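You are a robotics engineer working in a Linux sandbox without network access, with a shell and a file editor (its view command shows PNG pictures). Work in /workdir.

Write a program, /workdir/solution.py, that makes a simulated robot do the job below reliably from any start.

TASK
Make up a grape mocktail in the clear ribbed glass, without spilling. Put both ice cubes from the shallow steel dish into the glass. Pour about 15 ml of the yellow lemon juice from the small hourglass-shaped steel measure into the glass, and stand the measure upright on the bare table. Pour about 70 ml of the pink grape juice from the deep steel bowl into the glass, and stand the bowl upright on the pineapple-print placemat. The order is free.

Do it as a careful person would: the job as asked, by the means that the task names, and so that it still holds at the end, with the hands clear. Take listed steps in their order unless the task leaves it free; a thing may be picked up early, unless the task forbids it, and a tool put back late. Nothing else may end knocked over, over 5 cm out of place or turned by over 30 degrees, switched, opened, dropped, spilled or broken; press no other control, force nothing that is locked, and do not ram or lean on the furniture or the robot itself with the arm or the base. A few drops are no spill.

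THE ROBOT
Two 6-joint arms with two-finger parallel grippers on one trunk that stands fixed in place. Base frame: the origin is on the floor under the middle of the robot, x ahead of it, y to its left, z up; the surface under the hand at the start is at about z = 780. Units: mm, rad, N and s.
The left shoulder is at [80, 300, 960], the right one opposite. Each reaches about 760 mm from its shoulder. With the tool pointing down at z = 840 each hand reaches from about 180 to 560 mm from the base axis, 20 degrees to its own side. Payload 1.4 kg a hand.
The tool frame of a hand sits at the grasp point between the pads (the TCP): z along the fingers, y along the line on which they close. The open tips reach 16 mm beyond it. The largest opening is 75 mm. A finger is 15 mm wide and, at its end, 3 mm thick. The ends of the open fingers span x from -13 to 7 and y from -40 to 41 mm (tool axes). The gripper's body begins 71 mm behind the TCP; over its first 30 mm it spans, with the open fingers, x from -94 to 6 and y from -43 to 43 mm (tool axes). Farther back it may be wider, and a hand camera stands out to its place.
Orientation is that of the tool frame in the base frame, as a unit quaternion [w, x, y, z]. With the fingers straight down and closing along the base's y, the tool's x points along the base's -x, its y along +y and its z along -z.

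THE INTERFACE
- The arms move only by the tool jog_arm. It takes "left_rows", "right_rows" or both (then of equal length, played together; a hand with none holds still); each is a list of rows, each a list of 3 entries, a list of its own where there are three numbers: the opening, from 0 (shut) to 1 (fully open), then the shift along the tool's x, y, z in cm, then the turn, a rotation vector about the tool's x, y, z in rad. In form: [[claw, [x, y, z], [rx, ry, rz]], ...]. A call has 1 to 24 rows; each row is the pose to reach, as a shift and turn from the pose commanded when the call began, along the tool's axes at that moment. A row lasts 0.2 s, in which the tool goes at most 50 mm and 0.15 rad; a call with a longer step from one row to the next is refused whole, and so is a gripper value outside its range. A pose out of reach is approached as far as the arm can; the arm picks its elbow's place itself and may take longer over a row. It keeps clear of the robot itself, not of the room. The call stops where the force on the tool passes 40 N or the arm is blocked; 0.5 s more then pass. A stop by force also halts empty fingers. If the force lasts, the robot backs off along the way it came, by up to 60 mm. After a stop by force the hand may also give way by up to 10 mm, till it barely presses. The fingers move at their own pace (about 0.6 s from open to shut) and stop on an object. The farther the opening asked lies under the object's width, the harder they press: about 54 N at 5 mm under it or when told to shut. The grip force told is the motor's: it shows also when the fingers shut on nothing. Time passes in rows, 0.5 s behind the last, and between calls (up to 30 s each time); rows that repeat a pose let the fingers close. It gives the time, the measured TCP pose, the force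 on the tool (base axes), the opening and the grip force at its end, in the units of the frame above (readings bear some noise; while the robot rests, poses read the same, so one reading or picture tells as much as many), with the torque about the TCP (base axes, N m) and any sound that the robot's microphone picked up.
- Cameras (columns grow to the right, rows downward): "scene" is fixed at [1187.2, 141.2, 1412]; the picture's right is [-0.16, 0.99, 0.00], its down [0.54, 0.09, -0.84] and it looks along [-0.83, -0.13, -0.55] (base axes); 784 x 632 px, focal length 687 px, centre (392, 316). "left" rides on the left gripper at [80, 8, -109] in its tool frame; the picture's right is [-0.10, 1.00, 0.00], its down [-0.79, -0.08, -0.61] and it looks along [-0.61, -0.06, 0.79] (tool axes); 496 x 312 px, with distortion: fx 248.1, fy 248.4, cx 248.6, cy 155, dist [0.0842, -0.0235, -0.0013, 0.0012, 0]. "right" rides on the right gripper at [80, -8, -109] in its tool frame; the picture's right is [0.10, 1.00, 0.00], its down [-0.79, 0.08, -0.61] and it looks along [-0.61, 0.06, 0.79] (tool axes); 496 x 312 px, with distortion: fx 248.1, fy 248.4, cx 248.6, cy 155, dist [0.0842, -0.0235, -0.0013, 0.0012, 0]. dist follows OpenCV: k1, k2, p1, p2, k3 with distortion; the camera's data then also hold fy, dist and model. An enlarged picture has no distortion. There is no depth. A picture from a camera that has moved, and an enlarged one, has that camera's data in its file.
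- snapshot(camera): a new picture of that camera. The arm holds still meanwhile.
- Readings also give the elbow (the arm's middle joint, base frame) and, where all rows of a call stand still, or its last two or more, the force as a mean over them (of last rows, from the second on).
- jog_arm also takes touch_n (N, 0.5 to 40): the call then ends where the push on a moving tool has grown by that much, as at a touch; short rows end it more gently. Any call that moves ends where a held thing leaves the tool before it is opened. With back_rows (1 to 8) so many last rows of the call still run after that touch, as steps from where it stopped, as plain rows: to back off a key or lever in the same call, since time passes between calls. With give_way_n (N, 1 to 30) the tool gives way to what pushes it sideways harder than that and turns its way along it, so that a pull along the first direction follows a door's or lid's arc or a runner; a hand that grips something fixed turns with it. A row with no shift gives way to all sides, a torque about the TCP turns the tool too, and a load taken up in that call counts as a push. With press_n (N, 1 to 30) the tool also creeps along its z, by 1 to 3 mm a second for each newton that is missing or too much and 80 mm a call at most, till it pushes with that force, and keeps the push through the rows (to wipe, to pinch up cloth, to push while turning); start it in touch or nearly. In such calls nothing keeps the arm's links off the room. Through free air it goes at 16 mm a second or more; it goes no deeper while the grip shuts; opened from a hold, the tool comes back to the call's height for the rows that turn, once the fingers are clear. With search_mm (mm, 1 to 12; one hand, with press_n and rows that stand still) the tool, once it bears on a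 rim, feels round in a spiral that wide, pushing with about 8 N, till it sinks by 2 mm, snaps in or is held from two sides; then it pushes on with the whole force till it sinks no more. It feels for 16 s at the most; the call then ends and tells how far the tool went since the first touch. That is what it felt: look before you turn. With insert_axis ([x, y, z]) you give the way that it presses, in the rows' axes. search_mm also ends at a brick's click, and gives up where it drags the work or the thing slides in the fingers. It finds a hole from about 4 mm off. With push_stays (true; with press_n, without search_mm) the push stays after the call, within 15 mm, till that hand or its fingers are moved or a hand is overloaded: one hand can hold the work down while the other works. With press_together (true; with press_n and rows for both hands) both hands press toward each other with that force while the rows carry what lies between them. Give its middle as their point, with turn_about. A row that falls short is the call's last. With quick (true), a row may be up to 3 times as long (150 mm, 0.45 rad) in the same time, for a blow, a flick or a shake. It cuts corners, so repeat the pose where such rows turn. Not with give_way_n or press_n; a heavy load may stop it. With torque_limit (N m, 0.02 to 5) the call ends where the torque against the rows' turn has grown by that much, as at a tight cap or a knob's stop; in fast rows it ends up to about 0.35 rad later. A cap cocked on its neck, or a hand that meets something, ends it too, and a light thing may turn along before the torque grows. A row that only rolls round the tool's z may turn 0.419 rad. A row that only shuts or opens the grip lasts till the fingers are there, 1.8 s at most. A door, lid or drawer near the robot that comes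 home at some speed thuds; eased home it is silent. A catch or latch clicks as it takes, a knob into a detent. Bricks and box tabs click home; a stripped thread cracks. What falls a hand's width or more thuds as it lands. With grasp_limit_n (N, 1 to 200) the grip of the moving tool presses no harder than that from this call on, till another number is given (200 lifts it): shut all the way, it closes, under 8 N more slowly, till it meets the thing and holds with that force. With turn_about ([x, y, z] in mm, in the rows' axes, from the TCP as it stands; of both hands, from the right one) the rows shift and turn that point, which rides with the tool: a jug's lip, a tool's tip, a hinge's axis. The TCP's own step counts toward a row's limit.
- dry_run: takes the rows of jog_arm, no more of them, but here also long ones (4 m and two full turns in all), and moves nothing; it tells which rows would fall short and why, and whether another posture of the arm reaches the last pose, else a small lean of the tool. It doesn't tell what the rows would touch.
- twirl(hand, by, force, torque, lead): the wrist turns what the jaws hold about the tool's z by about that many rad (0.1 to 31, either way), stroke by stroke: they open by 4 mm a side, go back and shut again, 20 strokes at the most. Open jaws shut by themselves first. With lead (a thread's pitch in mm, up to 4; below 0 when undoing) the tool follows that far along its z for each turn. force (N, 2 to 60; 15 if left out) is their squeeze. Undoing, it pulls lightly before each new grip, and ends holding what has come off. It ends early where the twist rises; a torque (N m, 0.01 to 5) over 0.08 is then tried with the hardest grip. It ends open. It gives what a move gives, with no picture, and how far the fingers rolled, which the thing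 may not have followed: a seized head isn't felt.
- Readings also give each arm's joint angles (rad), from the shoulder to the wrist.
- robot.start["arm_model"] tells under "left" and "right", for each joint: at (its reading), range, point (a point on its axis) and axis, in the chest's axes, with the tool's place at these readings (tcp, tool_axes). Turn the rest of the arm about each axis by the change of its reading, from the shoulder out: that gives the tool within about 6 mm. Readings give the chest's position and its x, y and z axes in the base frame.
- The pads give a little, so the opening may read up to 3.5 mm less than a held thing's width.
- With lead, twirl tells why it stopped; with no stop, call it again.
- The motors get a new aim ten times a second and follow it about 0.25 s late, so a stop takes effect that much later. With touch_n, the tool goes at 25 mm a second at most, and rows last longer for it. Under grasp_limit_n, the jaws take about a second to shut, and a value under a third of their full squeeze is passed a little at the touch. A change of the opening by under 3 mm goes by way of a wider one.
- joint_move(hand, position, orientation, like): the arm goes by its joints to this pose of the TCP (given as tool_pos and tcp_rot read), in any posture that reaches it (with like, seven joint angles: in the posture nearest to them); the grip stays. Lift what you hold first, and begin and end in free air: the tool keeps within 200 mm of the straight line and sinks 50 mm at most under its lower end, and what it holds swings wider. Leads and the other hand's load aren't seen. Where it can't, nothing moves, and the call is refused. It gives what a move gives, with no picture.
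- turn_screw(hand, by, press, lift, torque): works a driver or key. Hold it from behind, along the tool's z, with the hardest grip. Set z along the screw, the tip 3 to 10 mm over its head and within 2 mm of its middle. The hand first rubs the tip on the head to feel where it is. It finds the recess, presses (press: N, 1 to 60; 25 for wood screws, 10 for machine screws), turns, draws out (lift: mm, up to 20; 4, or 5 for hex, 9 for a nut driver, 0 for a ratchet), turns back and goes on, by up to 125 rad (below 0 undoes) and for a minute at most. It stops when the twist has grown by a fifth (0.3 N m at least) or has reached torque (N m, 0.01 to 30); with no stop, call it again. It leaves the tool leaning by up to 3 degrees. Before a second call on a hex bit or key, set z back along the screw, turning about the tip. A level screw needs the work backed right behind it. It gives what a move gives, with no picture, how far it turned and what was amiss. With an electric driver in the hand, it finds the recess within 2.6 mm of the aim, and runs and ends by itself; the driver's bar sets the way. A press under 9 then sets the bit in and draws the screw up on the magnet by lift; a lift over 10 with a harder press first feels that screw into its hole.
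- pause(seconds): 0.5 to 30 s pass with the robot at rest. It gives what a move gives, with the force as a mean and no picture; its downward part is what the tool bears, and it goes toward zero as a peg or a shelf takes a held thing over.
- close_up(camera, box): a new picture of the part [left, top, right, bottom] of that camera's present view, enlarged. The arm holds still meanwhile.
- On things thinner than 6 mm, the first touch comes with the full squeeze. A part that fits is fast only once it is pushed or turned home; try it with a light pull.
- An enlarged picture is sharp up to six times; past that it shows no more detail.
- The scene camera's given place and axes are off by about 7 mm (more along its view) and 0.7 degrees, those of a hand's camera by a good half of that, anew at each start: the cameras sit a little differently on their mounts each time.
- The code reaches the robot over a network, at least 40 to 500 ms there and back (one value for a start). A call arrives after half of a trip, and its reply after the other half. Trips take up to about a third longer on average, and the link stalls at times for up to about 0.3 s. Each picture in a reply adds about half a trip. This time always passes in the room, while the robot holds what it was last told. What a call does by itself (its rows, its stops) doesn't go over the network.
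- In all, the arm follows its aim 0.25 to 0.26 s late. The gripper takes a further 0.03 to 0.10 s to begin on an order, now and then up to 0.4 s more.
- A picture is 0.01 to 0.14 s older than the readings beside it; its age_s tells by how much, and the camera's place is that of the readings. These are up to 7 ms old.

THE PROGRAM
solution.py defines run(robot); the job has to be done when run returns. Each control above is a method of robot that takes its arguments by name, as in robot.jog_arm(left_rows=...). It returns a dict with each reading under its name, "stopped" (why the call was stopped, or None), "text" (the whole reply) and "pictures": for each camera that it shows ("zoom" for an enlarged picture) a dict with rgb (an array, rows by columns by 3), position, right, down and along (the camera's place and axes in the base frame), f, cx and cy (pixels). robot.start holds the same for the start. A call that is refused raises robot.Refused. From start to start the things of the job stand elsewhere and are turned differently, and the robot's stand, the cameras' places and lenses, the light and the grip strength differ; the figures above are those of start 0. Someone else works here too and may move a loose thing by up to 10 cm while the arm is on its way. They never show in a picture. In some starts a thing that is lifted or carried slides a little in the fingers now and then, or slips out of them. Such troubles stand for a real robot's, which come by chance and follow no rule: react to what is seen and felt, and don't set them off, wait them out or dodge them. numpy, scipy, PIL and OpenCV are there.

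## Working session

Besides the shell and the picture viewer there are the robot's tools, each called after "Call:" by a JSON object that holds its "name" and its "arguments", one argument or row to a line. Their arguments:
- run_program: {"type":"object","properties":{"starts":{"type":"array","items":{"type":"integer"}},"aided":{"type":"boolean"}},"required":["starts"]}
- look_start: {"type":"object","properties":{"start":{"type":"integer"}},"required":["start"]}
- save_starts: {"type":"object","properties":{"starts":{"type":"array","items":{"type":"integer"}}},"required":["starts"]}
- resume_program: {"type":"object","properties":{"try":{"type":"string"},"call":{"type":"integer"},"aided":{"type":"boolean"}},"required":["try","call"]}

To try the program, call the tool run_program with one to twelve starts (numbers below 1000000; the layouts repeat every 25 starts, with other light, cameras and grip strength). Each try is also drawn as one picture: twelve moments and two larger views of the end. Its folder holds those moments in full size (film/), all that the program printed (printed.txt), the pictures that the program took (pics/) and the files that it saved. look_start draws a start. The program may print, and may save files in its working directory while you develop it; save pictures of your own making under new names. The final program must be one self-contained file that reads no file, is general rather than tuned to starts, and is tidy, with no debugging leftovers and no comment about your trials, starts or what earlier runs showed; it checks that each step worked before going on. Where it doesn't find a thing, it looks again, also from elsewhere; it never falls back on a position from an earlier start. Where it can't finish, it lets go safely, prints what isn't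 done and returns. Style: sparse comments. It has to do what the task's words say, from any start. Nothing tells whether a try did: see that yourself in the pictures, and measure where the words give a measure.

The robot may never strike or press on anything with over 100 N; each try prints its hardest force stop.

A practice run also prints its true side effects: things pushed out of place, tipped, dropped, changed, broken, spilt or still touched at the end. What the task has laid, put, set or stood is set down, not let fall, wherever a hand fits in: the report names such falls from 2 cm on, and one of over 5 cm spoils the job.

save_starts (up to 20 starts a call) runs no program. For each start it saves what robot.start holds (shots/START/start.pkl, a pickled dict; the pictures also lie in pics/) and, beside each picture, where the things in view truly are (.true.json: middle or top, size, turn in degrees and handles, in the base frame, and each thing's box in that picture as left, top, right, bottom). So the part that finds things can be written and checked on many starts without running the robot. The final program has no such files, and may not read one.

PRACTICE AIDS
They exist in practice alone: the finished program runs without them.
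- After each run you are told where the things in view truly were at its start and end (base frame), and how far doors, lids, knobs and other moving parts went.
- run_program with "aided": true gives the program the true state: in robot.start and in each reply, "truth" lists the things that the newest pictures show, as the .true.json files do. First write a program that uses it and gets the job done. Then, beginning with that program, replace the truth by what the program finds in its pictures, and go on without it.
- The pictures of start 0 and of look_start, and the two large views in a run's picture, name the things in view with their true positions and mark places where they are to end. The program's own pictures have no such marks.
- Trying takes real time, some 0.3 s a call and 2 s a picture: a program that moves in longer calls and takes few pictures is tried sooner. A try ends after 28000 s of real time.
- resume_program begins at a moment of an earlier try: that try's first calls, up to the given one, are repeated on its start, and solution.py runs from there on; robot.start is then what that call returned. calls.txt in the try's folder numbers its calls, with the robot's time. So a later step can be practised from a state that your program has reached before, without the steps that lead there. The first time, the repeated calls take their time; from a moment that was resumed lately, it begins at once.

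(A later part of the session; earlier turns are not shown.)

```bash
cd /workdir && wc -l src/*.py && cat src/80_job.py
```

```text
  109 src/00_base.py
  118 src/05_things.py
  135 src/10_kin.py
  243 src/20_view.py
  180 src/30_find.py
  210 src/40_plan.py
  113 src/50_arm.py
  200 src/60_body.py
  140 src/70_scout.py
  362 src/80_job.py
 1810 total
# The job

class Job:
    """Each step can be taken up again from wherever a trouble left it."""

    def __init__(self, robot):
        self.vessels = self.glass, self.dish, self.measure, self.bowl = Glass(), Dish(), Measure(), Bowl()
        self.body = Body(robot, self.vessels)
        self.rig, self.scout = self.body.rig, Scout(self.body)
        self.arm = self.body.arms['left']
        self.held = self.grip = self.first_grip = self.width = self.home = self.way_out = None
        self.cubes_in, self.lost_at, self.served = 0, [], set()

    def joints(self, T):
        return self.rig.joints(self.arm.side, T)

    def employ(self, arm):
        self.arm = self.body.at_work = arm
        self.make_way()

    def make_way(self):
        self.body.park(self.body.other(self.arm))

    def check(self, *vessels):
        for vessel in vessels:
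            self.scout.check(vessel)
        self.make_way()

    def locate(self, *vessels):
        self.body.at_work = None
        for vessel in vessels:
            self.scout.locate(vessel)

    def come_above(self, poses):
        """Travels to above the first pose that it finds a way to, and looks whether the way down is still clear."""
        arm, body = self.arm, self.body
        body.rise(arm)
        self.check_hold()
        for choice, pose in enumerate(poses):
            down = way_up(body.room(arm), self.joints(pose))[::-1]
            path = body.way(arm, down[0], self.grip)
            if path is not None:
                arm.follow(path, CARRY if len(arm.cargo) else FREE)
                self.check_hold()
                self.check(*(v for v in self.vessels if v in self.scout.in_sight and v.distance(origin(pose)) < 260))
                return choice, down
        raise Trouble(f'the {arm.side} arm finds no clear way')

    def hold(self, vessel, grip):
        self.held, self.grip, self.width, vessel.at = vessel, grip, self.arm.opening, None
        self.scout.in_sight.discard(vessel)
        self.arm.carry(place(inverse(grip), vessel.skin()), vessel.mass + vessel.juice / 1000)

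    def regard(self, to_pour=False):
        """Looks how the vessel sits in the fingers, and gives its pose."""
        self.width = self.arm.opening
        pose = self.scout.in_hand(self.held, self.arm, self.grip)
        self.hold(self.held, inverse(pose) @ self.arm.tool())
        if to_pour and self.hangs_badly():
            raise Moved(f'the {self.held.name} hangs from the fingertips')
        return pose

    def hangs_badly(self):
        return origin(self.grip - self.first_grip)[2] > 9

    def check_hold(self):
        if self.held and self.arm.opening < self.width - .9:
            self.regard()
            raise Moved(f'the {self.held.name} has slid in the fingers')

    def release(self, opening):
        self.held = self.grip = None
        self.arm.carry()
        self.arm.grip(opening)

    # Ice

    def add_ice(self):
        while self.dish not in self.served:
            if len(self.arm.cargo) and not self.held and len(self.drop_poses(self.arm)):
                self.drop_cube()
            self.let_go()
            self.locate(self.glass, self.dish)
            cubes = self.scout.cubes_in_dish(self.dish, 1 if self.cubes_in + len(self.lost_at) >= 2 else 3)
            if cubes or self.cubes_in < 2:
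                self.take_cube(cubes or self.scout.stray_cubes(self.lost_at[::-1] + [self.dish.at, self.glass.at]))
            else:
                self.served.add(self.dish)

    def take_cube(self, cubes, opening=38):
        grips, awkward = cube_grips()
        lifts, plans = shift(np.outer([0, 20, 60], UP)), []
        for arm in self.body.calibrated:
            room = self.body.room(arm, opening=opening, floor=TABLE - 10)
            room.other = np.zeros((1, 3)), np.zeros(1)
            for cube in cubes if len(self.drop_poses(arm)) else ():
                worth = merit(room, self.rig.joints(arm.side, lifts @ (cube @ grips)[:, None]), 6, 0) - awkward
                plans.append((worth.max(), arm, cube, grips[worth.argmax()]))
        worth, arm, cube, grip = max(plans, key=lambda plan: plan[0], default=[-1] * 4)
        if worth < -.9:
            raise Trouble('an ice cube is out of reach')
        self.employ(arm)
        arm.claw = opening
        arm.follow(self.come_above([lifts[2] @ cube @ grip])[1], CARRY)
        arm.line(shift(34 * UP) @ cube @ grip)
        arm.settle(2.5)
        seen = self.scout.cube_at(origin(cube))
        if seen is None:
            raise Moved('an ice cube has been moved')
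        self.make_way()
        pose = seen @ turn(UP, np.pi / 2 * np.round((level_turn(cube) - level_turn(seen)) / (np.pi / 2))) @ grip
        try:
            arm.line(shift(30 * UP) @ pose)
            arm.line(pose)
            arm.settle()
            arm.grip(0, grasp_limit_n=20)
            if not 16 < arm.opening < 31:
                self.release(opening)
                raise Trouble('the fingers did not get hold of the ice cube')
            arm.carry(place(inverse(grip), CUBE * .7 * BALL - CUBE_HEIGHT / 2 * UP))
            self.home = pose
        finally:
            arm.line(lifts[2] @ pose)

    def drop_poses(self, arm):
        poses = shift(self.glass.at - 4 * UP) @ turn(UP, around(36)) @ slanted(20 * DEG) @ shift(2 * X)
        q = self.rig.joints(arm.side, shift(np.outer([0, 55], UP)) @ poses[:, None])
        room = self.body.room(arm, opening=32, load=())
        room.other = np.zeros((1, 3)), np.zeros(1)
        return poses[ranking(merit(room, q, 6, 2), .1 * travel(q[:, 1], arm.goal))]

    def drop_cube(self):
        arm, glass = self.arm, self.glass
        self.employ(arm)
        poses, planned_at = self.drop_poses(arm)[:4], glass.at
        choice, _ = self.come_above(shift(55 * UP) @ poses)
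        pose = shift(glass.at - planned_at) @ poses[choice]
        unchanged = self.scout.watch(glass.lower_half())
        try:
            arm.line(shift(36 * UP) @ pose)
            arm.settle(2.5)
            arm.line(pose)
            arm.settle(2)
            self.check(glass)
            arm.grip(0)
            if arm.opening < 14:
                raise Trouble('the ice cube has slipped out')
            self.release(arm.opening + 9)
        finally:
            arm.line(shift(55 * UP) @ pose)
        if unchanged():
            self.lost_at.append(glass.at)
            raise Trouble('the ice cube has not arrived in the glass')
        self.cubes_in += 1

    # Juices

    def add_juice(self, vessel):
        if self.held is not vessel or self.hangs_badly():
            self.let_go()
            if vessel in self.served and self.stands_right(vessel):
                return
            self.locate(self.glass, vessel)
            self.take(vessel)
        if vessel not in self.served:
            self.pour(vessel)
        self.stand(vessel)
        if not self.stands_right(vessel):
            raise Trouble(f'the {vessel.name} does not stand where it should')

    def stands_right(self, vessel):
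        self.locate(vessel)
        return vessel.room_to_spare(place(inverse(self.rig.mat()), vessel.at)) > 0

    def pour_plans(self, arm, vessel, grip, room, start):
        """Directions and spins to pour with, the best first, and the merit of that one."""
        direction, spin = combinations(around(24), vessel.spins)
        tilts = np.array([0, .25, .6, 1, 1.06]) * vessel.last
        poses = pour_poses(vessel, self.glass, direction[:, None], spin[:, None], tilts[None])
        q = self.rig.joints(arm.side, poses @ grip)
        worth = merit(room, q, 7)
        if worth.max() > 0:
            gaps = self.body.sight_gaps(arm, q[worth > 0, 2], self.glass.at + self.glass.ring(6), room.load)
            worth[worth > 0] *= np.interp((gaps > 0).mean(0), [0, .6], [.6, 1])
        order = ranking(worth, .15 * travel(q[:, 0], start))
        return direction[order], spin[order], worth.max()

    def plan_take(self, vessel):
        plans, facings = [], turn(UP, around(72))
        for arm in self.body.calibrated:
            for grip, way, awkward in vessel.grips():
                lifts = shift(np.outer([0, .5, 1], vessel.hover * way))
                q = self.rig.joints(arm.side, shift(vessel.at) @ facings[:, None] @ lifts @ grip)
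                worth = merit(self.body.room(arm, vessel, opening=vessel.opening), q)
                if worth.max() < 0:
                    continue
                load = place(inverse(grip), vessel.skin())
                room = self.body.room(arm, vessel, opening=np.mean(vessel.widths), load=load)
                pouring = self.pour_plans(arm, vessel, grip, room, q[worth.argmax(), 0])[2]
                if pouring > 0:
                    plans.append((worth.max() + pouring - awkward, arm, grip, way, facings[worth.argmax()]))
        if not plans:
            raise Trouble(f'neither arm can take the {vessel.name} and pour it')
        return max(plans, key=lambda plan: plan[0])[1:]

    def take(self, vessel):
        self.clear_hands()
        arm, grip, way, facing = self.plan_take(vessel)
        self.employ(arm)
        arm.claw = vessel.opening
        arm.follow(self.come_above([shift(vessel.at) @ facing @ shift(vessel.hover * way) @ grip])[1], CARRY)
        self.check(vessel)
        pose = shift(vessel.at) @ facing
        try:
            arm.line(pose @ shift(.8 * vessel.hover * way) @ grip)
            arm.settle(3)
            arm.line(pose @ grip)
            arm.settle()
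            self.check(vessel)
            arm.grip(0, grasp_limit_n=200)
            if not vessel.widths[0] < arm.opening < vessel.widths[1]:
                raise Trouble(f'the fingers did not get hold of the {vessel.name}')
        except Trouble:
            self.release(vessel.opening)
            arm.line(pose @ shift(vessel.hover * way) @ grip)
            raise
        self.home, self.first_grip, self.way_out = pose, grip, inverse(grip) @ shift(vessel.hover * way) @ grip
        self.hold(vessel, grip)
        arm.line(shift(25 * UP) @ pose @ grip)
        try:
            self.check_hold()
        except Moved:
            if self.hangs_badly():
                self.set_down(vessel, pose)
            raise

    def pour(self, vessel):
        arm, glass = self.arm, self.glass
        self.employ(arm)
        directions, spins, _ = self.pour_plans(arm, vessel, self.grip, self.body.room(arm), arm.goal)
        choice, _ = self.come_above(pour_poses(vessel, glass, directions[:12], spins[:12], np.zeros(1)) @ self.grip)

        def poses(*tilts):
            return pour_poses(vessel, glass, directions[choice], spins[choice], np.linspace(*tilts, 30)) @ self.grip

        def tip(first, last, pace):
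            arm.follow(self.joints(poses(first, last)), pace)

        self.regard(to_pour=True)
        self.make_way()
        arm.follow(way_up(self.body.room(arm), self.joints(poses(0, 0)[0]))[::-1], CARRY)
        try:
            tip(0, vessel.ready, (80, .25, 2))
            tilt = lean(self.regard(to_pour=True))
            for _ in range(3):
                self.check(glass)
                first = min(tilt, vessel.last - vessel.pace[1] / 4)
                tip(tilt, first, CREEP)
                arm.settle()
                tip(first, vessel.last, vessel.pace)
                arm.send([arm.aim] * 10)
                vessel.juice = vessel.keeps
                tilt = lean(self.regard())
                if tilt > vessel.last - vessel.slack:
                    break
        finally:
            self.make_way()
            tilt = lean(arm.tool() @ inverse(self.grip))
            tip(tilt, min(tilt, vessel.ready), (150, .5, 1))
            tip(min(tilt, vessel.ready), 0, CARRY)
        if not self.scout.level_has_sunk(vessel, self.regard()):
            raise Trouble(f'the juice in the {vessel.name} is not seen at the level that should remain')
        self.served.add(vessel)

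    def stand(self, vessel, even_unseen=False):
        arm = self.arm
        self.employ(arm)
        spots = level_grid(origin(self.home), 180, 15).reshape(-1, 3)
        spots = spots[vessel.room_to_spare(place(inverse(self.rig.mat()), spots)) > 30]
        poses = (shift(spots)[:, None] @ turn(UP, around(36))).reshape(-1, 4, 4)
        tools = poses @ self.grip
        q = self.joints(np.stack([tools, shift(25 * UP) @ tools, tools @ self.way_out], 1))
        worth = merit(self.body.room(arm, opening=vessel.opening, floor=TABLE - 40), q, 30)
        poses = poses[ranking(worth, norm(origin(poses - self.home)) / 500 + .1 * travel(q[:, 0], arm.goal))[:12]]
        choice, down = self.come_above(shift(25 * UP) @ poses @ self.grip)
        arm.follow(down, CARRY)
        with suppress(*[Trouble] * even_unseen):
            self.regard()
        self.set_down(vessel, poses[choice])

    def set_down(self, vessel, pose):
        arm = self.arm
        self.make_way()
        arm.line(shift(7 * UP) @ pose @ self.grip)
        arm.settle(2)
        arm.line(shift(-UP) @ pose @ self.grip, (20, .1, 1))
        arm.carry(arm.cargo)
        arm.follow([arm.goal])
        out = pose @ self.grip @ self.way_out
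        vessel.at = origin(pose)
        self.release(vessel.opening)
        arm.line(out)
        self.body.rise(arm)

    # All together

    def recover(self):
        arm = self.arm
        if len(arm.cargo):
            arm.grip(0)
            if arm.opening < (self.held.widths[0] if self.held else 14):
                if self.held:
                    print(f'The {self.held.name} has slipped out of the fingers; juice may have been spilt.')
                    self.held.at = np.r_[origin(arm.tool() @ inverse(self.grip))[:2], self.held.top]
                else:
                    self.lost_at.append(origin(arm.tool()))
                self.release(10)
        self.body.rise(arm)

    def attempt(self, step, *arguments):
        """Takes a step until it works, and gives what stood in its way otherwise."""
        patience = 4
        while True:
            try:
                self.recover()
                return step(*arguments)
            except (Trouble, self.body.robot.Refused) as trouble:
                patience -= .4 if isinstance(trouble, Moved) else 1
                if patience <= 0:
                    return trouble

    def let_go(self):
        if self.held:
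            self.stand(self.held, even_unseen=True)
        elif len(self.arm.cargo):
            self.arm.follow(self.come_above([shift(60 * UP) @ self.home])[1], CARRY)
            self.arm.line(shift(5 * UP) @ self.home)
            self.release(self.arm.opening + 9)

    def clear_hands(self):
        self.let_go()
        for arm in self.body.arms.values():
            self.body.park(arm)


def run(robot):
    job = Job(robot)
    trouble = job.attempt(job.body.calibrate)
    if trouble:
        print(f'Nothing is done: {trouble}.')
        return
    for vessel in job.vessels:
        job.attempt(job.locate, vessel)
    steps = {'putting both ice cubes into the glass': [job.add_ice],
             'pouring the lemon juice and standing the measure on the table': [job.add_juice, job.measure],
             'pouring the grape juice and standing the bowl on the placemat': [job.add_juice, job.bowl],
             'getting the hands clear': [job.clear_hands]}
    # The second round sees to it that each step still holds.
    troubles = {task: job.attempt(*steps[task]) for task in [*steps, *steps]}
    for task, trouble in troubles.items():
        if trouble:
            print(f'Not done: {task} ({trouble}).')
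```

```bash
cd /workdir && cat src/70_scout.py
```

```text
# Keeping track of things

class Scout:
    """Finds the vessels and the ice, and notices when they have been moved."""

    def __init__(self, body):
        self.body, self.rig, self.in_sight = body, body.rig, set()

    def on_worktop(self, points):
        on_mat = place(inverse(self.rig.mat()), points)
        return (abs(on_mat[..., 0] + 110) < 350) & (abs(on_mat[..., 1]) < 480)

    def sightings(self, vessel, spot, wanted, moves=2):
        """Views that show the vessel standing at a spot, each with the place it gives; none if too few do."""
        found, denied = [], 0
        for views in self.body.looks(spot + vessel.ring(), 16, moves):
            for view in views:
                at, certainty = fit_standing(view, vessel, spot)
                if certainty > .47 and norm(at - spot) < 7:
                    found.append((view, at))
                else:
                    denied += 1
            if len(found) >= wanted:
                return found
            if denied > 1 + len(found):
                break
        return []

    def search(self, vessel):
        """Sightings of a vessel from two sides, near its last place if it had one."""
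        everywhere = place(self.rig.mat(), [-110, 0, 0]), 560
        for middle, half in [everywhere] if vessel.at is None else [(vessel.at, 180), everywhere]:
            area = level_grid(np.r_[middle[:2], vessel.top], half - 60, half / 8).reshape(-1, 3)
            views, tried = list(self.body.overview) if vessel.at is None else [], []
            for more in filter(None, self.body.looks(area[self.on_worktop(area)], vessel.radius + 10, 3)):
                views += more
                for spot in rim_spots(views, vessel, middle, half + 20, self.on_worktop, len(tried) + 2):
                    if all(norm(spot - earlier) > 5 for earlier in tried):
                        tried.append(spot)
                        found = self.sightings(vessel, spot, 2)
                        if found and not (isinstance(vessel, Dish) and holds_grapes(found)):
                            return found
        raise Trouble(f'the {vessel.name} is not to be seen standing anywhere')

    def locate(self, vessel):
        self.in_sight.discard(vessel)
        found = vessel.at is not None and self.sightings(vessel, vessel.at, 1) or self.search(vessel)
        # The working hand's own camera shares its errors, and a steep view doesn't depend on heights.
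        own = self.body.at_work and self.body.at_work.side
        weights = [unit(origin(view.pose()) - at)[2] ** 4 * (4 if view.camera == own else 1) for view, at in found]
        vessel.at = np.average([at for _, at in found], 0, weights)
        self.in_sight.add(vessel)

    def check(self, vessel):
        before = vessel.at
        self.locate(vessel)
        if norm(vessel.at - before) >= 7:
            raise Moved(f'the {vessel.name} has been moved')

    def in_hand(self, vessel, arm, grip):
        """The pose of a held vessel as seen."""
        pose = self.in_grip(vessel, arm, grip)
        if pose is None:
            points = place(shift(-25 * UP) @ arm.tool() @ inverse(grip), vessel.ring())
            views = sum(self.body.looks(points, 50, 1, held=True), [])
            pose = self.in_grip(vessel, arm, inverse(fit_slide(views, vessel, arm.tool(), grip)) @ arm.tool())
        if pose is None:
            raise Trouble(f'the {vessel.name} is not to be seen in the hand')
        return pose

    def in_grip(self, vessel, arm, grip):
        points, views, rough = vessel.skin() if vessel.flanks else vessel.ring(), [], arm.tool() @ inverse(grip)
        for more in filter(None, self.body.looks(place(rough, points), 20, 2, -1.0, held=True)):
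            views += more
            rough = fit_slip(views, vessel, arm.tool(), grip)
            fine = fit_finely(views, vessel, rough, arm.side)
            if fine is not None:
                return fine
        return rough if any(Trace(view, vessel.rim, rough).support(.5) > .55 for view in views) else None

    def level_has_sunk(self, vessel, pose):
        for views in self.body.looks(place(pose, vessel.ring()), 12, 2, 25 * DEG, held=True):
            for view in views:
                higher, right = (shore_support(view, vessel, pose, depths) for depths in vessel.levels)
                if right > max(higher + .1, .33):
                    return True
        return False

    def watch(self, points):
        """Looks at the points, and gives a function that tells whether they still look the same."""
        def unchanged():
            if before is None:
                return False
            after = self.body.shoot(before.camera, points)
            seen = before.sees(points) & after.sees(points)
            old, new = (sample(blur(view.rgb.mean(-1), 4), view.project(points)) for view in (before, after))
            return seen.mean() > .4 and np.ptp((new - old)[seen]) < 8

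        before = next((views[0] for views in self.body.looks(points, 0, 1) if views), None)
        return unchanged

    def cube_at(self, spot, doubted=False):
        for views in self.body.looks(spot + 15 * BALL, 22, 1, (62 if doubted else 25) * DEG):
            cubes = [(certainty, pose) for view in views
                     for certainty, pose in find_cubes(view, spot, 30, lambda grid: norm(grid - spot) < 9, 2)
                     if not doubted or certainty > .66 and looks_like_ice(view, pose)]
            certainty, pose = max(cubes, key=lambda cube: cube[0], default=(0, None))
            if certainty > .45:
                return pose
        return None

    def cubes_in_dish(self, dish, moves):
        middle = np.r_[dish.at[:2], DISH_FLOOR + CUBE_HEIGHT]
        for views in self.body.looks(dish.at + dish.ring(), 5, moves, 65 * DEG):
            cubes = [pose for view in views if view.sees(dish.at + dish.ring()).mean() > .8
                     for certainty, pose in find_cubes(view, middle, 85, lambda grid: norm(grid - middle) < 64)
                     if certainty > .52]
            if cubes:
                return cubes
        return []

    def stray_cubes(self, places):
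        """Cubes that lie on the table around any of the places."""
        def open_ground(grid):
            return self.on_worktop(grid) & np.all([norm((grid - v.at)[..., :2]) > v.radii[-1] + 8
                                                   for v in self.body.vessels if v.at is not None], 0)

        tried = []
        for middle in (np.r_[p[:2], TABLE + CUBE_HEIGHT + 1] for p in places):
            for views in self.body.looks(level_grid(middle, 130, 26).reshape(-1, 3), 30, 2):
                cubes = [cube for view in views for cube in find_cubes(view, middle, 200, open_ground, 10)[:2]]
                for certainty, pose in sorted(cubes, key=lambda cube: -cube[0]):
                    if certainty > .45 and all(norm(origin(pose) - earlier) > 8 for earlier in tried):
                        tried.append(origin(pose))
                        cube = self.cube_at(origin(pose), doubted=True)
                        if cube is not None:
                            return [cube]
        raise Trouble('an ice cube is not to be seen')
```

```bash
cd /workdir && cat src/60_body.py src/40_plan.py
```

```text
# The robot as a whole

BALL = unit(np.array([p for p in zip(*combinations(*[[-1.0, 0.0, 1.0]] * 3)) if any(p)]))
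FOLDED = np.array([[-.5, 1.9, 1.2, 0, 0], [-.6, 2.3, .9, 0, 0], [0, 1.7, 1, 0, 0]])


class Body:
    """Both arms and the three cameras. The arm that is at work stays where it is while the other one looks."""

    def __init__(self, robot, vessels):
        self.robot, self.vessels, self.rig = robot, vessels, Rig()
        self.arms = {side: Arm(robot, self.rig, side) for side in SIDES}
        self.lenses = {camera: View(robot.start['pictures'][camera], self.rig, camera, *self.posture(camera))
                       for camera in ('scene', *SIDES)}
        self.at_work, self.calibrated, self.overview = None, [], []

    def posture(self, camera):
        return (self.arms[camera].q, self.arms[camera].actual()) if camera in SIDES else ()

    def other(self, arm):
        return next(a for a in self.arms.values() if a is not arm)

    def room(self, arm, without=None, **details):
        other = self.other(arm)
        balls, radii = arm_balls(self.rig, other.side, other.q)
        cargo = place(other.tool(), other.cargo[::3])
        return Room(self.rig, arm.side, [v for v in self.vessels if v is not without],
                    (np.vstack([balls, cargo]), np.r_[radii, np.full(len(cargo), 20.0)]),
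                    **dict({'opening': max(arm.claw, arm.opening), 'load': arm.cargo}, **details))

    def way(self, arm, q, grip=None):
        """A route to a posture, over the top of everything on the table if that can be done."""
        for floor in (HIGH_ENOUGH - 15, TABLE):
            room = self.room(arm, floor=floor)
            path = route(room, arm.goal, q) if grip is None else upright_route(room, arm.goal, q, grip)
            if path is not None:
                return path
        return None

    def go(self, arm, q):
        self.rise(arm)
        path = self.way(arm, q)
        if path is not None:
            arm.follow(path)
        return path is not None

    def rise(self, arm):
        path = way_up(self.room(arm), arm.goal)
        if len(path) > 1:
            arm.follow(path, CARRY)

    def sight_gaps(self, arm, q, spots, load=()):
        """By how much an arm in each posture clears the scene camera's line of sight to each spot."""
        sight = between(np.array(spots), origin(self.lenses['scene'].pose()), 40).swapaxes(0, 1)
        balls, radii = arm_balls(self.rig, arm.side, q)
        load = place(self.rig.tool(arm.side, q), np.reshape(load, (-1, 3)))
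        return ball_gap(sight[:, None], np.zeros(40), np.hstack([balls, load]), np.r_[radii, [18] * load.shape[1]])

    def park(self, arm, spots=None):
        """Folds an arm up where it hides the least from the scene camera."""
        yaw, shape = combinations(np.linspace(-.2, 1.2, 8), np.arange(len(FOLDED)))
        q = np.c_[yaw * SIDES[arm.side], FOLDED[shape]]
        if spots is None:
            if abs(q - arm.goal).max(1).min() < .01:
                return
            spots = [v.at for v in self.vessels if v.at is not None] + [origin(self.rig.mat())]
        hiding = (70 - self.sight_gaps(arm, q, spots)).clip(0, 100).sum(0)
        cost = hiding + 20 * abs(yaw - .6) + 5 * (120 - self.room(arm, floor=0).gap(q)).clip(0)
        if not any(self.go(arm, choice) for choice in q[np.argsort(cost)[:4]]):
            raise Trouble(f'the {arm.side} arm finds no clear way')

    def masked(self, view, with_cargo):
        """Marks in a view where the robot and its load are in the way."""
        bodies = []
        for arm in self.arms.values():
            centres, radii = arm_balls(self.rig, arm.side, arm.q)
            balls = centres[:, None] + radii[:, None, None] * BALL
            bodies += [*balls[:12]] if arm.side == view.camera else [*balls[:-5], np.vstack(balls[-5:-2])]
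            *fingers, gripper = (place(arm.tool(), part) for part in hand_parts(arm.opening))
            bodies += [finger[i:i + 10] for finger in fingers for i in range(0, len(finger) - 5, 5)]
            bodies += [np.vstack([gripper] + [finger[-5:] for finger in fingers])]
            bodies += [(place(arm.tool(), arm.cargo) + origin(view.pose())) / 2] * with_cargo
        return view.cover(bodies)

    def lens(self, camera, with_cargo=True):
        """What a camera would see now, without a new picture."""
        if camera in SIDES:
            self.lenses[camera].q = self.arms[camera].actual()
        return self.masked(self.lenses[camera], with_cargo)

    def shoot(self, camera, points=None, with_cargo=True):
        if points is None:
            picture = self.robot.snapshot(camera=camera)['pictures'][camera]
        else:
            picture = self.robot.close_up(camera=camera, box=self.lens(camera).frame(points))['pictures']['zoom']
        return self.masked(View(picture, self.rig, camera, *self.posture(camera)), with_cargo)

    def looks(self, points, margin, moves=2, lowest=20 * DEG, held=False):
        """Batches of close-ups of the points: by the cameras as they stand, then by a free hand from elsewhere."""
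        def take(cameras):
            views = []
            for camera in cameras:
                lens = self.lens(camera, not held)
                ray = origin(lens.pose()) - middle
                if (lens.sees(points).mean() > .4 and unit(ray)[2] > np.sin(lowest)
                        and (camera == 'scene' or norm(ray) < 600)):
                    views.append(self.shoot(camera, (points[:, None] + margin * BALL).reshape(-1, 3), not held))
                    tried.append(unit(ray))
            return views

        middle, tried = points.mean(0), []
        free = sorted((a for a in self.calibrated if a is not self.at_work), key=lambda a: norm(root(a.side) - middle))
        yield take(['scene'] + [a.side for a in self.calibrated if a not in free])
        yield take([a.side for a in free])
        for _ in range(moves):
            arm = next((a for a in free if self.look_from_elsewhere(a, points, tried, lowest, held)), None)
            if arm is None:
                return
            tried.append(unit(origin(self.lens(arm.side).pose()) - middle))
            yield take([arm.side])

    def look_from_elsewhere(self, arm, points, tried, lowest, held):
        """Moves a free hand to where its camera sees the points, from another direction than those tried."""
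        if self.at_work is None:
            self.park(self.other(arm))
        arm.claw = 75
        middle, lens, room = points.mean(0), self.lens(arm.side), self.room(arm, floor=HIGH_ENOUGH)
        q, cameras = viewpoints(room, lens, middle[None], np.clip(lowest + 12 * DEG, 15 * DEG, 68 * DEG))
        lens.cover(place(arm.tool(), part) for part in hand_parts(75))
        some = points[::len(points) // 12 + 1]
        sight = some[:, None] + np.geomspace(.15, 1, 16)[:, None] * (origin(cameras)[:, None] - some)[:, :, None]
        other = self.other(arm)
        clear = ball_gap(sight, np.zeros(16), *arm_balls(self.rig, other.side, other.q) if held else room.other) > 3
        seen = (clear & lens.shows(lens.project(some, cameras), 8)).mean(1)
        worth = 4 * seen - .4 * travel(q, arm.goal)
        for direction in tried:
            worth += 3 * np.minimum(norm(unit(origin(cameras) - middle) - direction), .5 if lowest > 0 else 1)
        return any(self.go(arm, q[i]) for i in ranking(seen - .4, -worth)[:3])

    def calibrate(self):
        """Ties the arms to the scene camera through the placemat's print; an arm that can't see it stays parked."""
        rig = self.rig
        rig.x[:], self.calibrated, self.overview = 0, [], []
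        for arm in self.arms.values():
            arm.line(shift(max(TABLE + 190 - origin(arm.tool())[2], 0) * UP) @ arm.tool(), FREE)
        for _ in range(2):
            mat = find_mat(self.shoot('scene'))
            # With no placemat in sight, the arms just clear the view ahead for the next look.
            rig.mat_guess = shift(AHEAD) if mat is None else mat
            for arm in self.arms.values():
                self.park(arm)
        if mat is None:
            raise Trouble('the placemat is not to be seen')
        scene = self.shoot_mat()
        for reach in (20, 8, 5):
            sights = [sight_mat_edges(scene, reach)]
            rig.adjust(sights)
        for arm in sorted(self.arms.values(), key=lambda a: norm(root(a.side) - origin(mat))):
            found = self.calibrate_arm(arm, sights)
            if len(found) >= 3:
                sights += found
                self.calibrated.append(arm)
            rig.adjust(sights)
            self.park(arm)
        if not self.calibrated:
            raise Trouble('neither hand camera recognises the placemat')

    def shoot_mat(self):
        corners = np.c_[np.array([[1, 1], [1, -1], [-1, 1], [-1, -1]]) * (MAT_HALF + 25), np.zeros(4)]
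        return self.shoot('scene', place(self.rig.mat(), corners))

    def calibrate_arm(self, arm, sights, wanted=7):
        rig = self.rig
        spots = place(rig.mat(), level_grid(0, MAT_HALF - 15, 32).reshape(-1, 3))
        for either in self.arms.values():
            self.park(either, spots[np.argsort(norm(spots - root(arm.side)))[:40:8]])
        scene, lens = self.shoot_mat(), self.lens(arm.side)
        spots = spots[scene.shows(scene.project(spots))]
        q, cameras = (a[:200] for a in viewpoints(self.room(arm, floor=HIGH_ENOUGH), lens, spots, 32 * DEG, 80000))
        offsets = spots - origin(cameras)[:, None]
        filled = (lens.shows(lens.project(spots, cameras), 12) * -offsets[..., 2] / norm(offsets) ** 3).sum(1)
        tried, found = [], []
        while len(q) and len(found) < wanted and len(tried) < wanted + 5:
            rich = filled >= min(np.percentile(filled, 35 if found else 70), 2e-4 if found else 3e-4)
            novelty = np.min([norm((q - earlier) * [1, 1, .7, 1.3, 1.6, .7]) for earlier in tried or [q.mean(0)]], 0)
            tried.append(q[np.argmax(9 * rich + novelty - .3 * abs(q - arm.goal).max(1))])
            if not self.go(arm, tried[-1]):
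                continue
            self.overview.append(self.shoot(arm.side))
            sight = sight_print(self.overview[-1], scene)
            if sight is not None:
                found.append(sight)
                rig.adjust(sights + found)
            while len(found) > 2 and not rig.explains(found):
                found = min((found[:i] + found[i + 1:] for i in range(len(found))),
                            key=lambda rest: rig.adjust(sights + rest))
                rig.adjust(sights + found)
        return found


# Clearance

FINGER_Z = np.array([13, 5, -5, -17, -29, -41, -50, -58])
FINGER_BACK = np.array([-3, -9, -18, -29, -41, -55, -72, -94])
FINGER_THICK = np.array([3, 4.5, 6.5, 10, 14.5, 19.5, 24, 28])
FINGER_FRONT = 7.0
HIGH_ENOUGH = TABLE + 120
PLATFORM = np.array([[-80, -447, 700], [162, 447, 853]])


def hand_parts(opening):
    """Points on the two fingers and on the gripper's body, in the tool's frame."""
    fingers = [[(x, side * (opening / 2 + y), z) for z, back, thick in zip(FINGER_Z, FINGER_BACK, FINGER_THICK)
                for x, y in ((FINGER_FRONT, 0), (FINGER_FRONT, thick), (back, 0), (back, thick), (back / 2, thick))]
               for side in (-1, 1)]
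    body = [(x, y, z) for z, half in ((-71, max(43, opening / 2 + 28)), (-95, 43))
            for x in np.linspace(-94, 8, 5) for y in np.linspace(-half, half, 5) if z > -80 or abs(y) == half]
    return [np.array(part, float) for part in (*fingers, body)]


def arm_balls(rig, side, q):
    """Balls that cover an arm: the first 9 its inner part, the last 7 its hand (the last 2 the gripper)."""
    T, P, axes = chain(side, q + rig.error(side, q))
    base, shoulder, elbow, wrist, knuckle = (P[..., i, :] for i in range(5))
    balls = [(base - 80 * UP, 45), (shoulder - 10 * UP, 52)]
    balls += [(shoulder + t * (elbow - shoulder), 40) for t in (.2, .4, .6, .8)] + [(elbow, 62)]
    balls += [(elbow + t * (wrist - elbow), 42) for t in (.25, .45, .65, .85)] + [(wrist, 46)]
    balls += [(knuckle - d * axes[..., 4, :], 39) for d in (0, 35, 65)]
    balls += [(place(T, p), r) for p, r in (([-44, 0, -122], 36), ([-82, 0, -102], 20), ([20, 0, -129], 12),
                                            ([50, 0, -129], 12), ([86, 0, -127], 21), ([-44, 0, -72], 62),
                                            ([-8, 0, -14], 32))]
    return place(rig.stand(side), np.stack([p for p, _ in balls], -2)), np.array([r for _, r in balls], float)


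def ball_gap(a, ra, b, rb):
    return (norm(a[..., :, None, :] - b[..., None, :, :]) - ra[:, None] - rb).min((-1, -2))


class Room:
    """What an arm has to stay clear of: its opening and load are given, and balls that cover the other arm."""

    def __init__(self, rig, side, vessels, other, opening, load, floor=TABLE):
        self.rig, self.side, self.other, self.floor = rig, side, other, floor
        self.vessels = [v for v in vessels if v.at is not None]
        self.points = np.vstack([*hand_parts(opening), np.reshape(load, (-1, 3))])
        self.load = np.reshape(load, (-1, 3))[::3]

    def distance(self, p):
        beyond = np.maximum(PLATFORM[0] - p, p - PLATFORM[1])
        on_mat = place(inverse(self.rig.mat()), p)
        gaps = [p[..., 2] - self.floor, norm(beyond.clip(0)), norm(p[..., :2] - [-55, 0]) - 45,
                # Beside and behind the placemat stand other people's things.
                np.maximum(MAT_HALF[0] + 45 - on_mat[..., 0], on_mat[..., 2] - 480),
                np.maximum(np.maximum(MAT_HALF[1] + 110 - abs(on_mat[..., 1]), -MAT_HALF[0] - on_mat[..., 0]),
                           on_mat[..., 2] - 60)]
        return np.min(gaps + [v.distance(p) for v in self.vessels], 0)

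    def gap(self, q):
        flat = np.reshape(q, (-1, 6))
        gaps = np.full(len(flat), -999.0)
        valid = np.flatnonzero(leeway(flat) > 0)
        for part in np.array_split(valid, len(valid) // 1000 + 1) if len(valid) else ():
            T = self.rig.tool(self.side, flat[part])
            balls, radii = arm_balls(self.rig, self.side, flat[part])
            found = [self.distance(place(T, self.points)).min(-1),
                     (self.distance(balls[:, 6:-2]) - radii[6:-2]).min(-1),
                     ball_gap(balls[:, :9], radii[:9], balls[:, -7:], radii[-7:])]
            if len(self.load):
                load = place(T, self.load), np.full(len(self.load), 8.0)
                found.append(ball_gap(balls[:, :12], radii[:12], *load))
                balls, radii = np.concatenate([balls, load[0]], 1), np.r_[radii, load[1]]
            gaps[part] = np.min(found + [ball_gap(balls[:, 6:], radii[6:], *self.other) - 15], 0)
        return gaps.reshape(np.shape(q)[:-1])


# Planning

def densify(knots, step):
    parts = [between(a, b, int(np.max(abs(b - a) / step)) + 2)[1:] for a, b in zip(knots, knots[1:])]
    return np.vstack([knots[0]] + parts)


def route(room, a, b, joints=lambda s: s, step=.03, scatter=.45, wanted=30.0):
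    """Joints along a clear way from state a to b; it may be as tight as its ends only near them."""
    rng = np.random.default_rng(0)
    ends = room.gap(joints(np.array([a, b])))
    spare = min(.05, leeway(joints(np.array([a, b]))).min() - .01)
    ways = [[a, b]]
    for size in np.linspace(.15, 1.6, 240):
        along = np.sort(rng.uniform(0, 1, rng.integers(1, 3)))
        aside = rng.normal(size=len(a)) + .5 * rng.normal(size=(len(along), len(a)))
        ways.append([a, *(a + along[:, None] * (b - a) + aside * scatter * size), b])
    best = (-np.inf, None)
    for knots in ways:
        q = joints(densify(knots, step))
        if leeway(q).min() < spare or abs(np.diff(q, axis=0)).max() > .3:
            continue
        gone = np.r_[0, np.cumsum(abs(np.diff(q, axis=0)).max(1))] * 60
        need = np.minimum(np.minimum(ends[0] + gone, ends[1] + gone[-1] - gone) - 3, wanted)
        gap = room.gap(q)
        if (gap >= need).all():
            return q
        if (gap >= np.minimum(need, 10)).all() and (gap - need).min() > best[0]:
            best = (gap - need).min(), q
    return best[1]


def upright_route(room, start, end, grip):
    """Like route, for a hand whose vessel has to stay upright."""
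    knuckle, base = place(grip, [-CRANK, 0, -HAND]), root(room.side)

    def state(q):
        V = room.rig.tool(room.side, q) @ inverse(grip)
        k = place(V, knuckle) - base
        spin = level_turn(V)
        return np.r_[bearing(k), norm(k[:2]), k[2], spin - bearing(k), turn_of(turn(UP, -spin) @ V)]

    def joints(s):
        V = (shift(base + heading(s[:, 0]) * s[:, 1:2] + s[:, 2:3] * UP) @ turn(UP, s[:, 0] + s[:, 3])
             @ turn(s[:, 4:]) @ shift(-knuckle))
        return room.rig.joints(room.side, V @ grip)

    a, b = state(start), state(end)
    short = wrap(b[3] - a[3])
    for spin in (short, short - np.copysign(2 * np.pi, short)):
        b[3] = a[3] + spin
        q = route(room, a, b, joints, np.array([.025, 10, 10, .04, .03, .03, .03]),
                  np.array([.2, 60, 70, .3, 0, 0, 0]), 22.0)
        if q is not None:
            return q
    return None


def way_up(room, q):
    """Joints along a lift that takes the hand and its load above the vessels, as far as the arm can do that."""
    T = room.rig.tool(room.side, q)
    height = HIGH_ENOUGH + 20 - place(T, room.points)[:, 2].min()
    best = q[None]
    for pull in (0, .3, -.3, .8) * int(height > 5):
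        path = room.rig.joints(room.side, shift(between(0 * UP, height * (UP - pull * heading(q[0])), 16)) @ T)
        good = (leeway(path) > min(.06, leeway(q) - .01)) & (room.gap(path) > min(room.gap(q) - 3, 8))
        best = max(best, path[np.cumprod(good) > 0], key=len)
    return best


def merit(room, q, enough=15.0, least=4.0):
    """How comfortable each row of postures is, from 0 to about 1; negative where it won't do."""
    spare = leeway(q).min(-1)
    score = np.full(spare.shape, -1.0)
    valid = spare > .06
    if valid.any():
        gap = room.gap(q[valid]).min(-1)
        score[valid] = np.where(gap > least, np.minimum(np.minimum(gap / enough, np.sqrt(spare[valid] / .4)), 1)
                                + .1 * np.minimum(spare[valid], .8) + np.minimum(gap, 40) / 400, -1)
    return score


def travel(a, b):
    return np.nan_to_num(abs(a - b).max(-1))


def ranking(merits, costs):
    order = np.argsort(costs - merits)
    return order[merits[order] > 0]


def viewpoints(room, lens, targets, lowest=38 * DEG, count=4000):
    """Clear postures whose camera has a target in the free part of its picture, and the camera's poses."""
    rng = np.random.default_rng(0)

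    def some(low, high):
        return rng.uniform(low, high, count)

    target = targets[rng.integers(0, len(targets), count)]
    cameras = (shift(target) @ turn(UP, some(0, 2 * np.pi)) @ turn(Y, np.pi / 2 + some(lowest, 87 * DEG))
               @ shift(np.outer(some(240, 440), -UP)) @ turn(UP, some(0, 2 * np.pi))
               @ turn(X, some(-23 * DEG, -17 * DEG)) @ turn(Y, some(-25 * DEG, 25 * DEG)))
    q = room.rig.joints(room.side, cameras @ inverse(lens.read))
    good = (leeway(q) > .12) & (q[:, 2] > STEADY_ELBOW)
    good[good] = room.gap(q[good]) > 35
    q, cameras, target = q[good], cameras[good], target[good]
    sight = np.swapaxes(between(target, origin(cameras), 12), 0, 1), np.linspace(45, 0, 12)
    balls, radii = arm_balls(room.rig, room.side, q)
    good = np.minimum(ball_gap(*sight, balls[:, :12], radii[:12]), ball_gap(*sight, *room.other) + 45) > 0
    return q[good], cameras[good]


def pour_poses(vessel, glass, direction, spin, tilt, clear=8.0):
    """The vessel tilted toward a direction, its lip over the glass and its wall just clear of the rim."""
    inset = np.interp(tilt, *vessel.insets)
    depth = np.linspace(0, vessel.height, 180)
    wall = place(turn(Y, tilt), np.outer(vessel.girth(depth) - vessel.radius, X) - np.outer(depth, UP))
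    outside = np.maximum(-wall[..., 0] - inset[..., None], 0)
    height = (np.sqrt(np.maximum(clear ** 2 - outside ** 2, 0)) - wall[..., 2] - 30 * (outside - clear).clip(0)).max(-1)
    lip = (inset - glass.radius)[..., None] * X + height[..., None] * UP
    return (shift(glass.at) @ turn(UP, direction) @ shift(lip) @ turn(Y, tilt) @ shift(-vessel.radius * X)
            @ turn(UP, spin))


def cube_grips(count=3000):
    """Tool poses in the frame of a cube (in the middle of its top), and how awkward each one is."""
    rng = np.random.default_rng(0)
    x = rng.uniform(-1, 1, (count, 4)) * rng.uniform(0, 1, (count, 1)) ** .5
    slant = rng.uniform(0, 60 * DEG, count)
    grips = (turn(UP, rng.integers(0, 4, count) * np.pi / 2 + x[:, 0] * 18 * DEG) @ shift(-8 * UP)
             @ turn(X, x[:, 1] * 15 * DEG) @ shift(np.outer(x[:, 2], 5 * X) + np.outer(x[:, 3], 2 * Y))
             @ slanted(slant) @ shift([-2, 0, -8]))
    return grips, .12 * (x * x).sum(1) + .3 * (slant - 15 * DEG) ** 2
```

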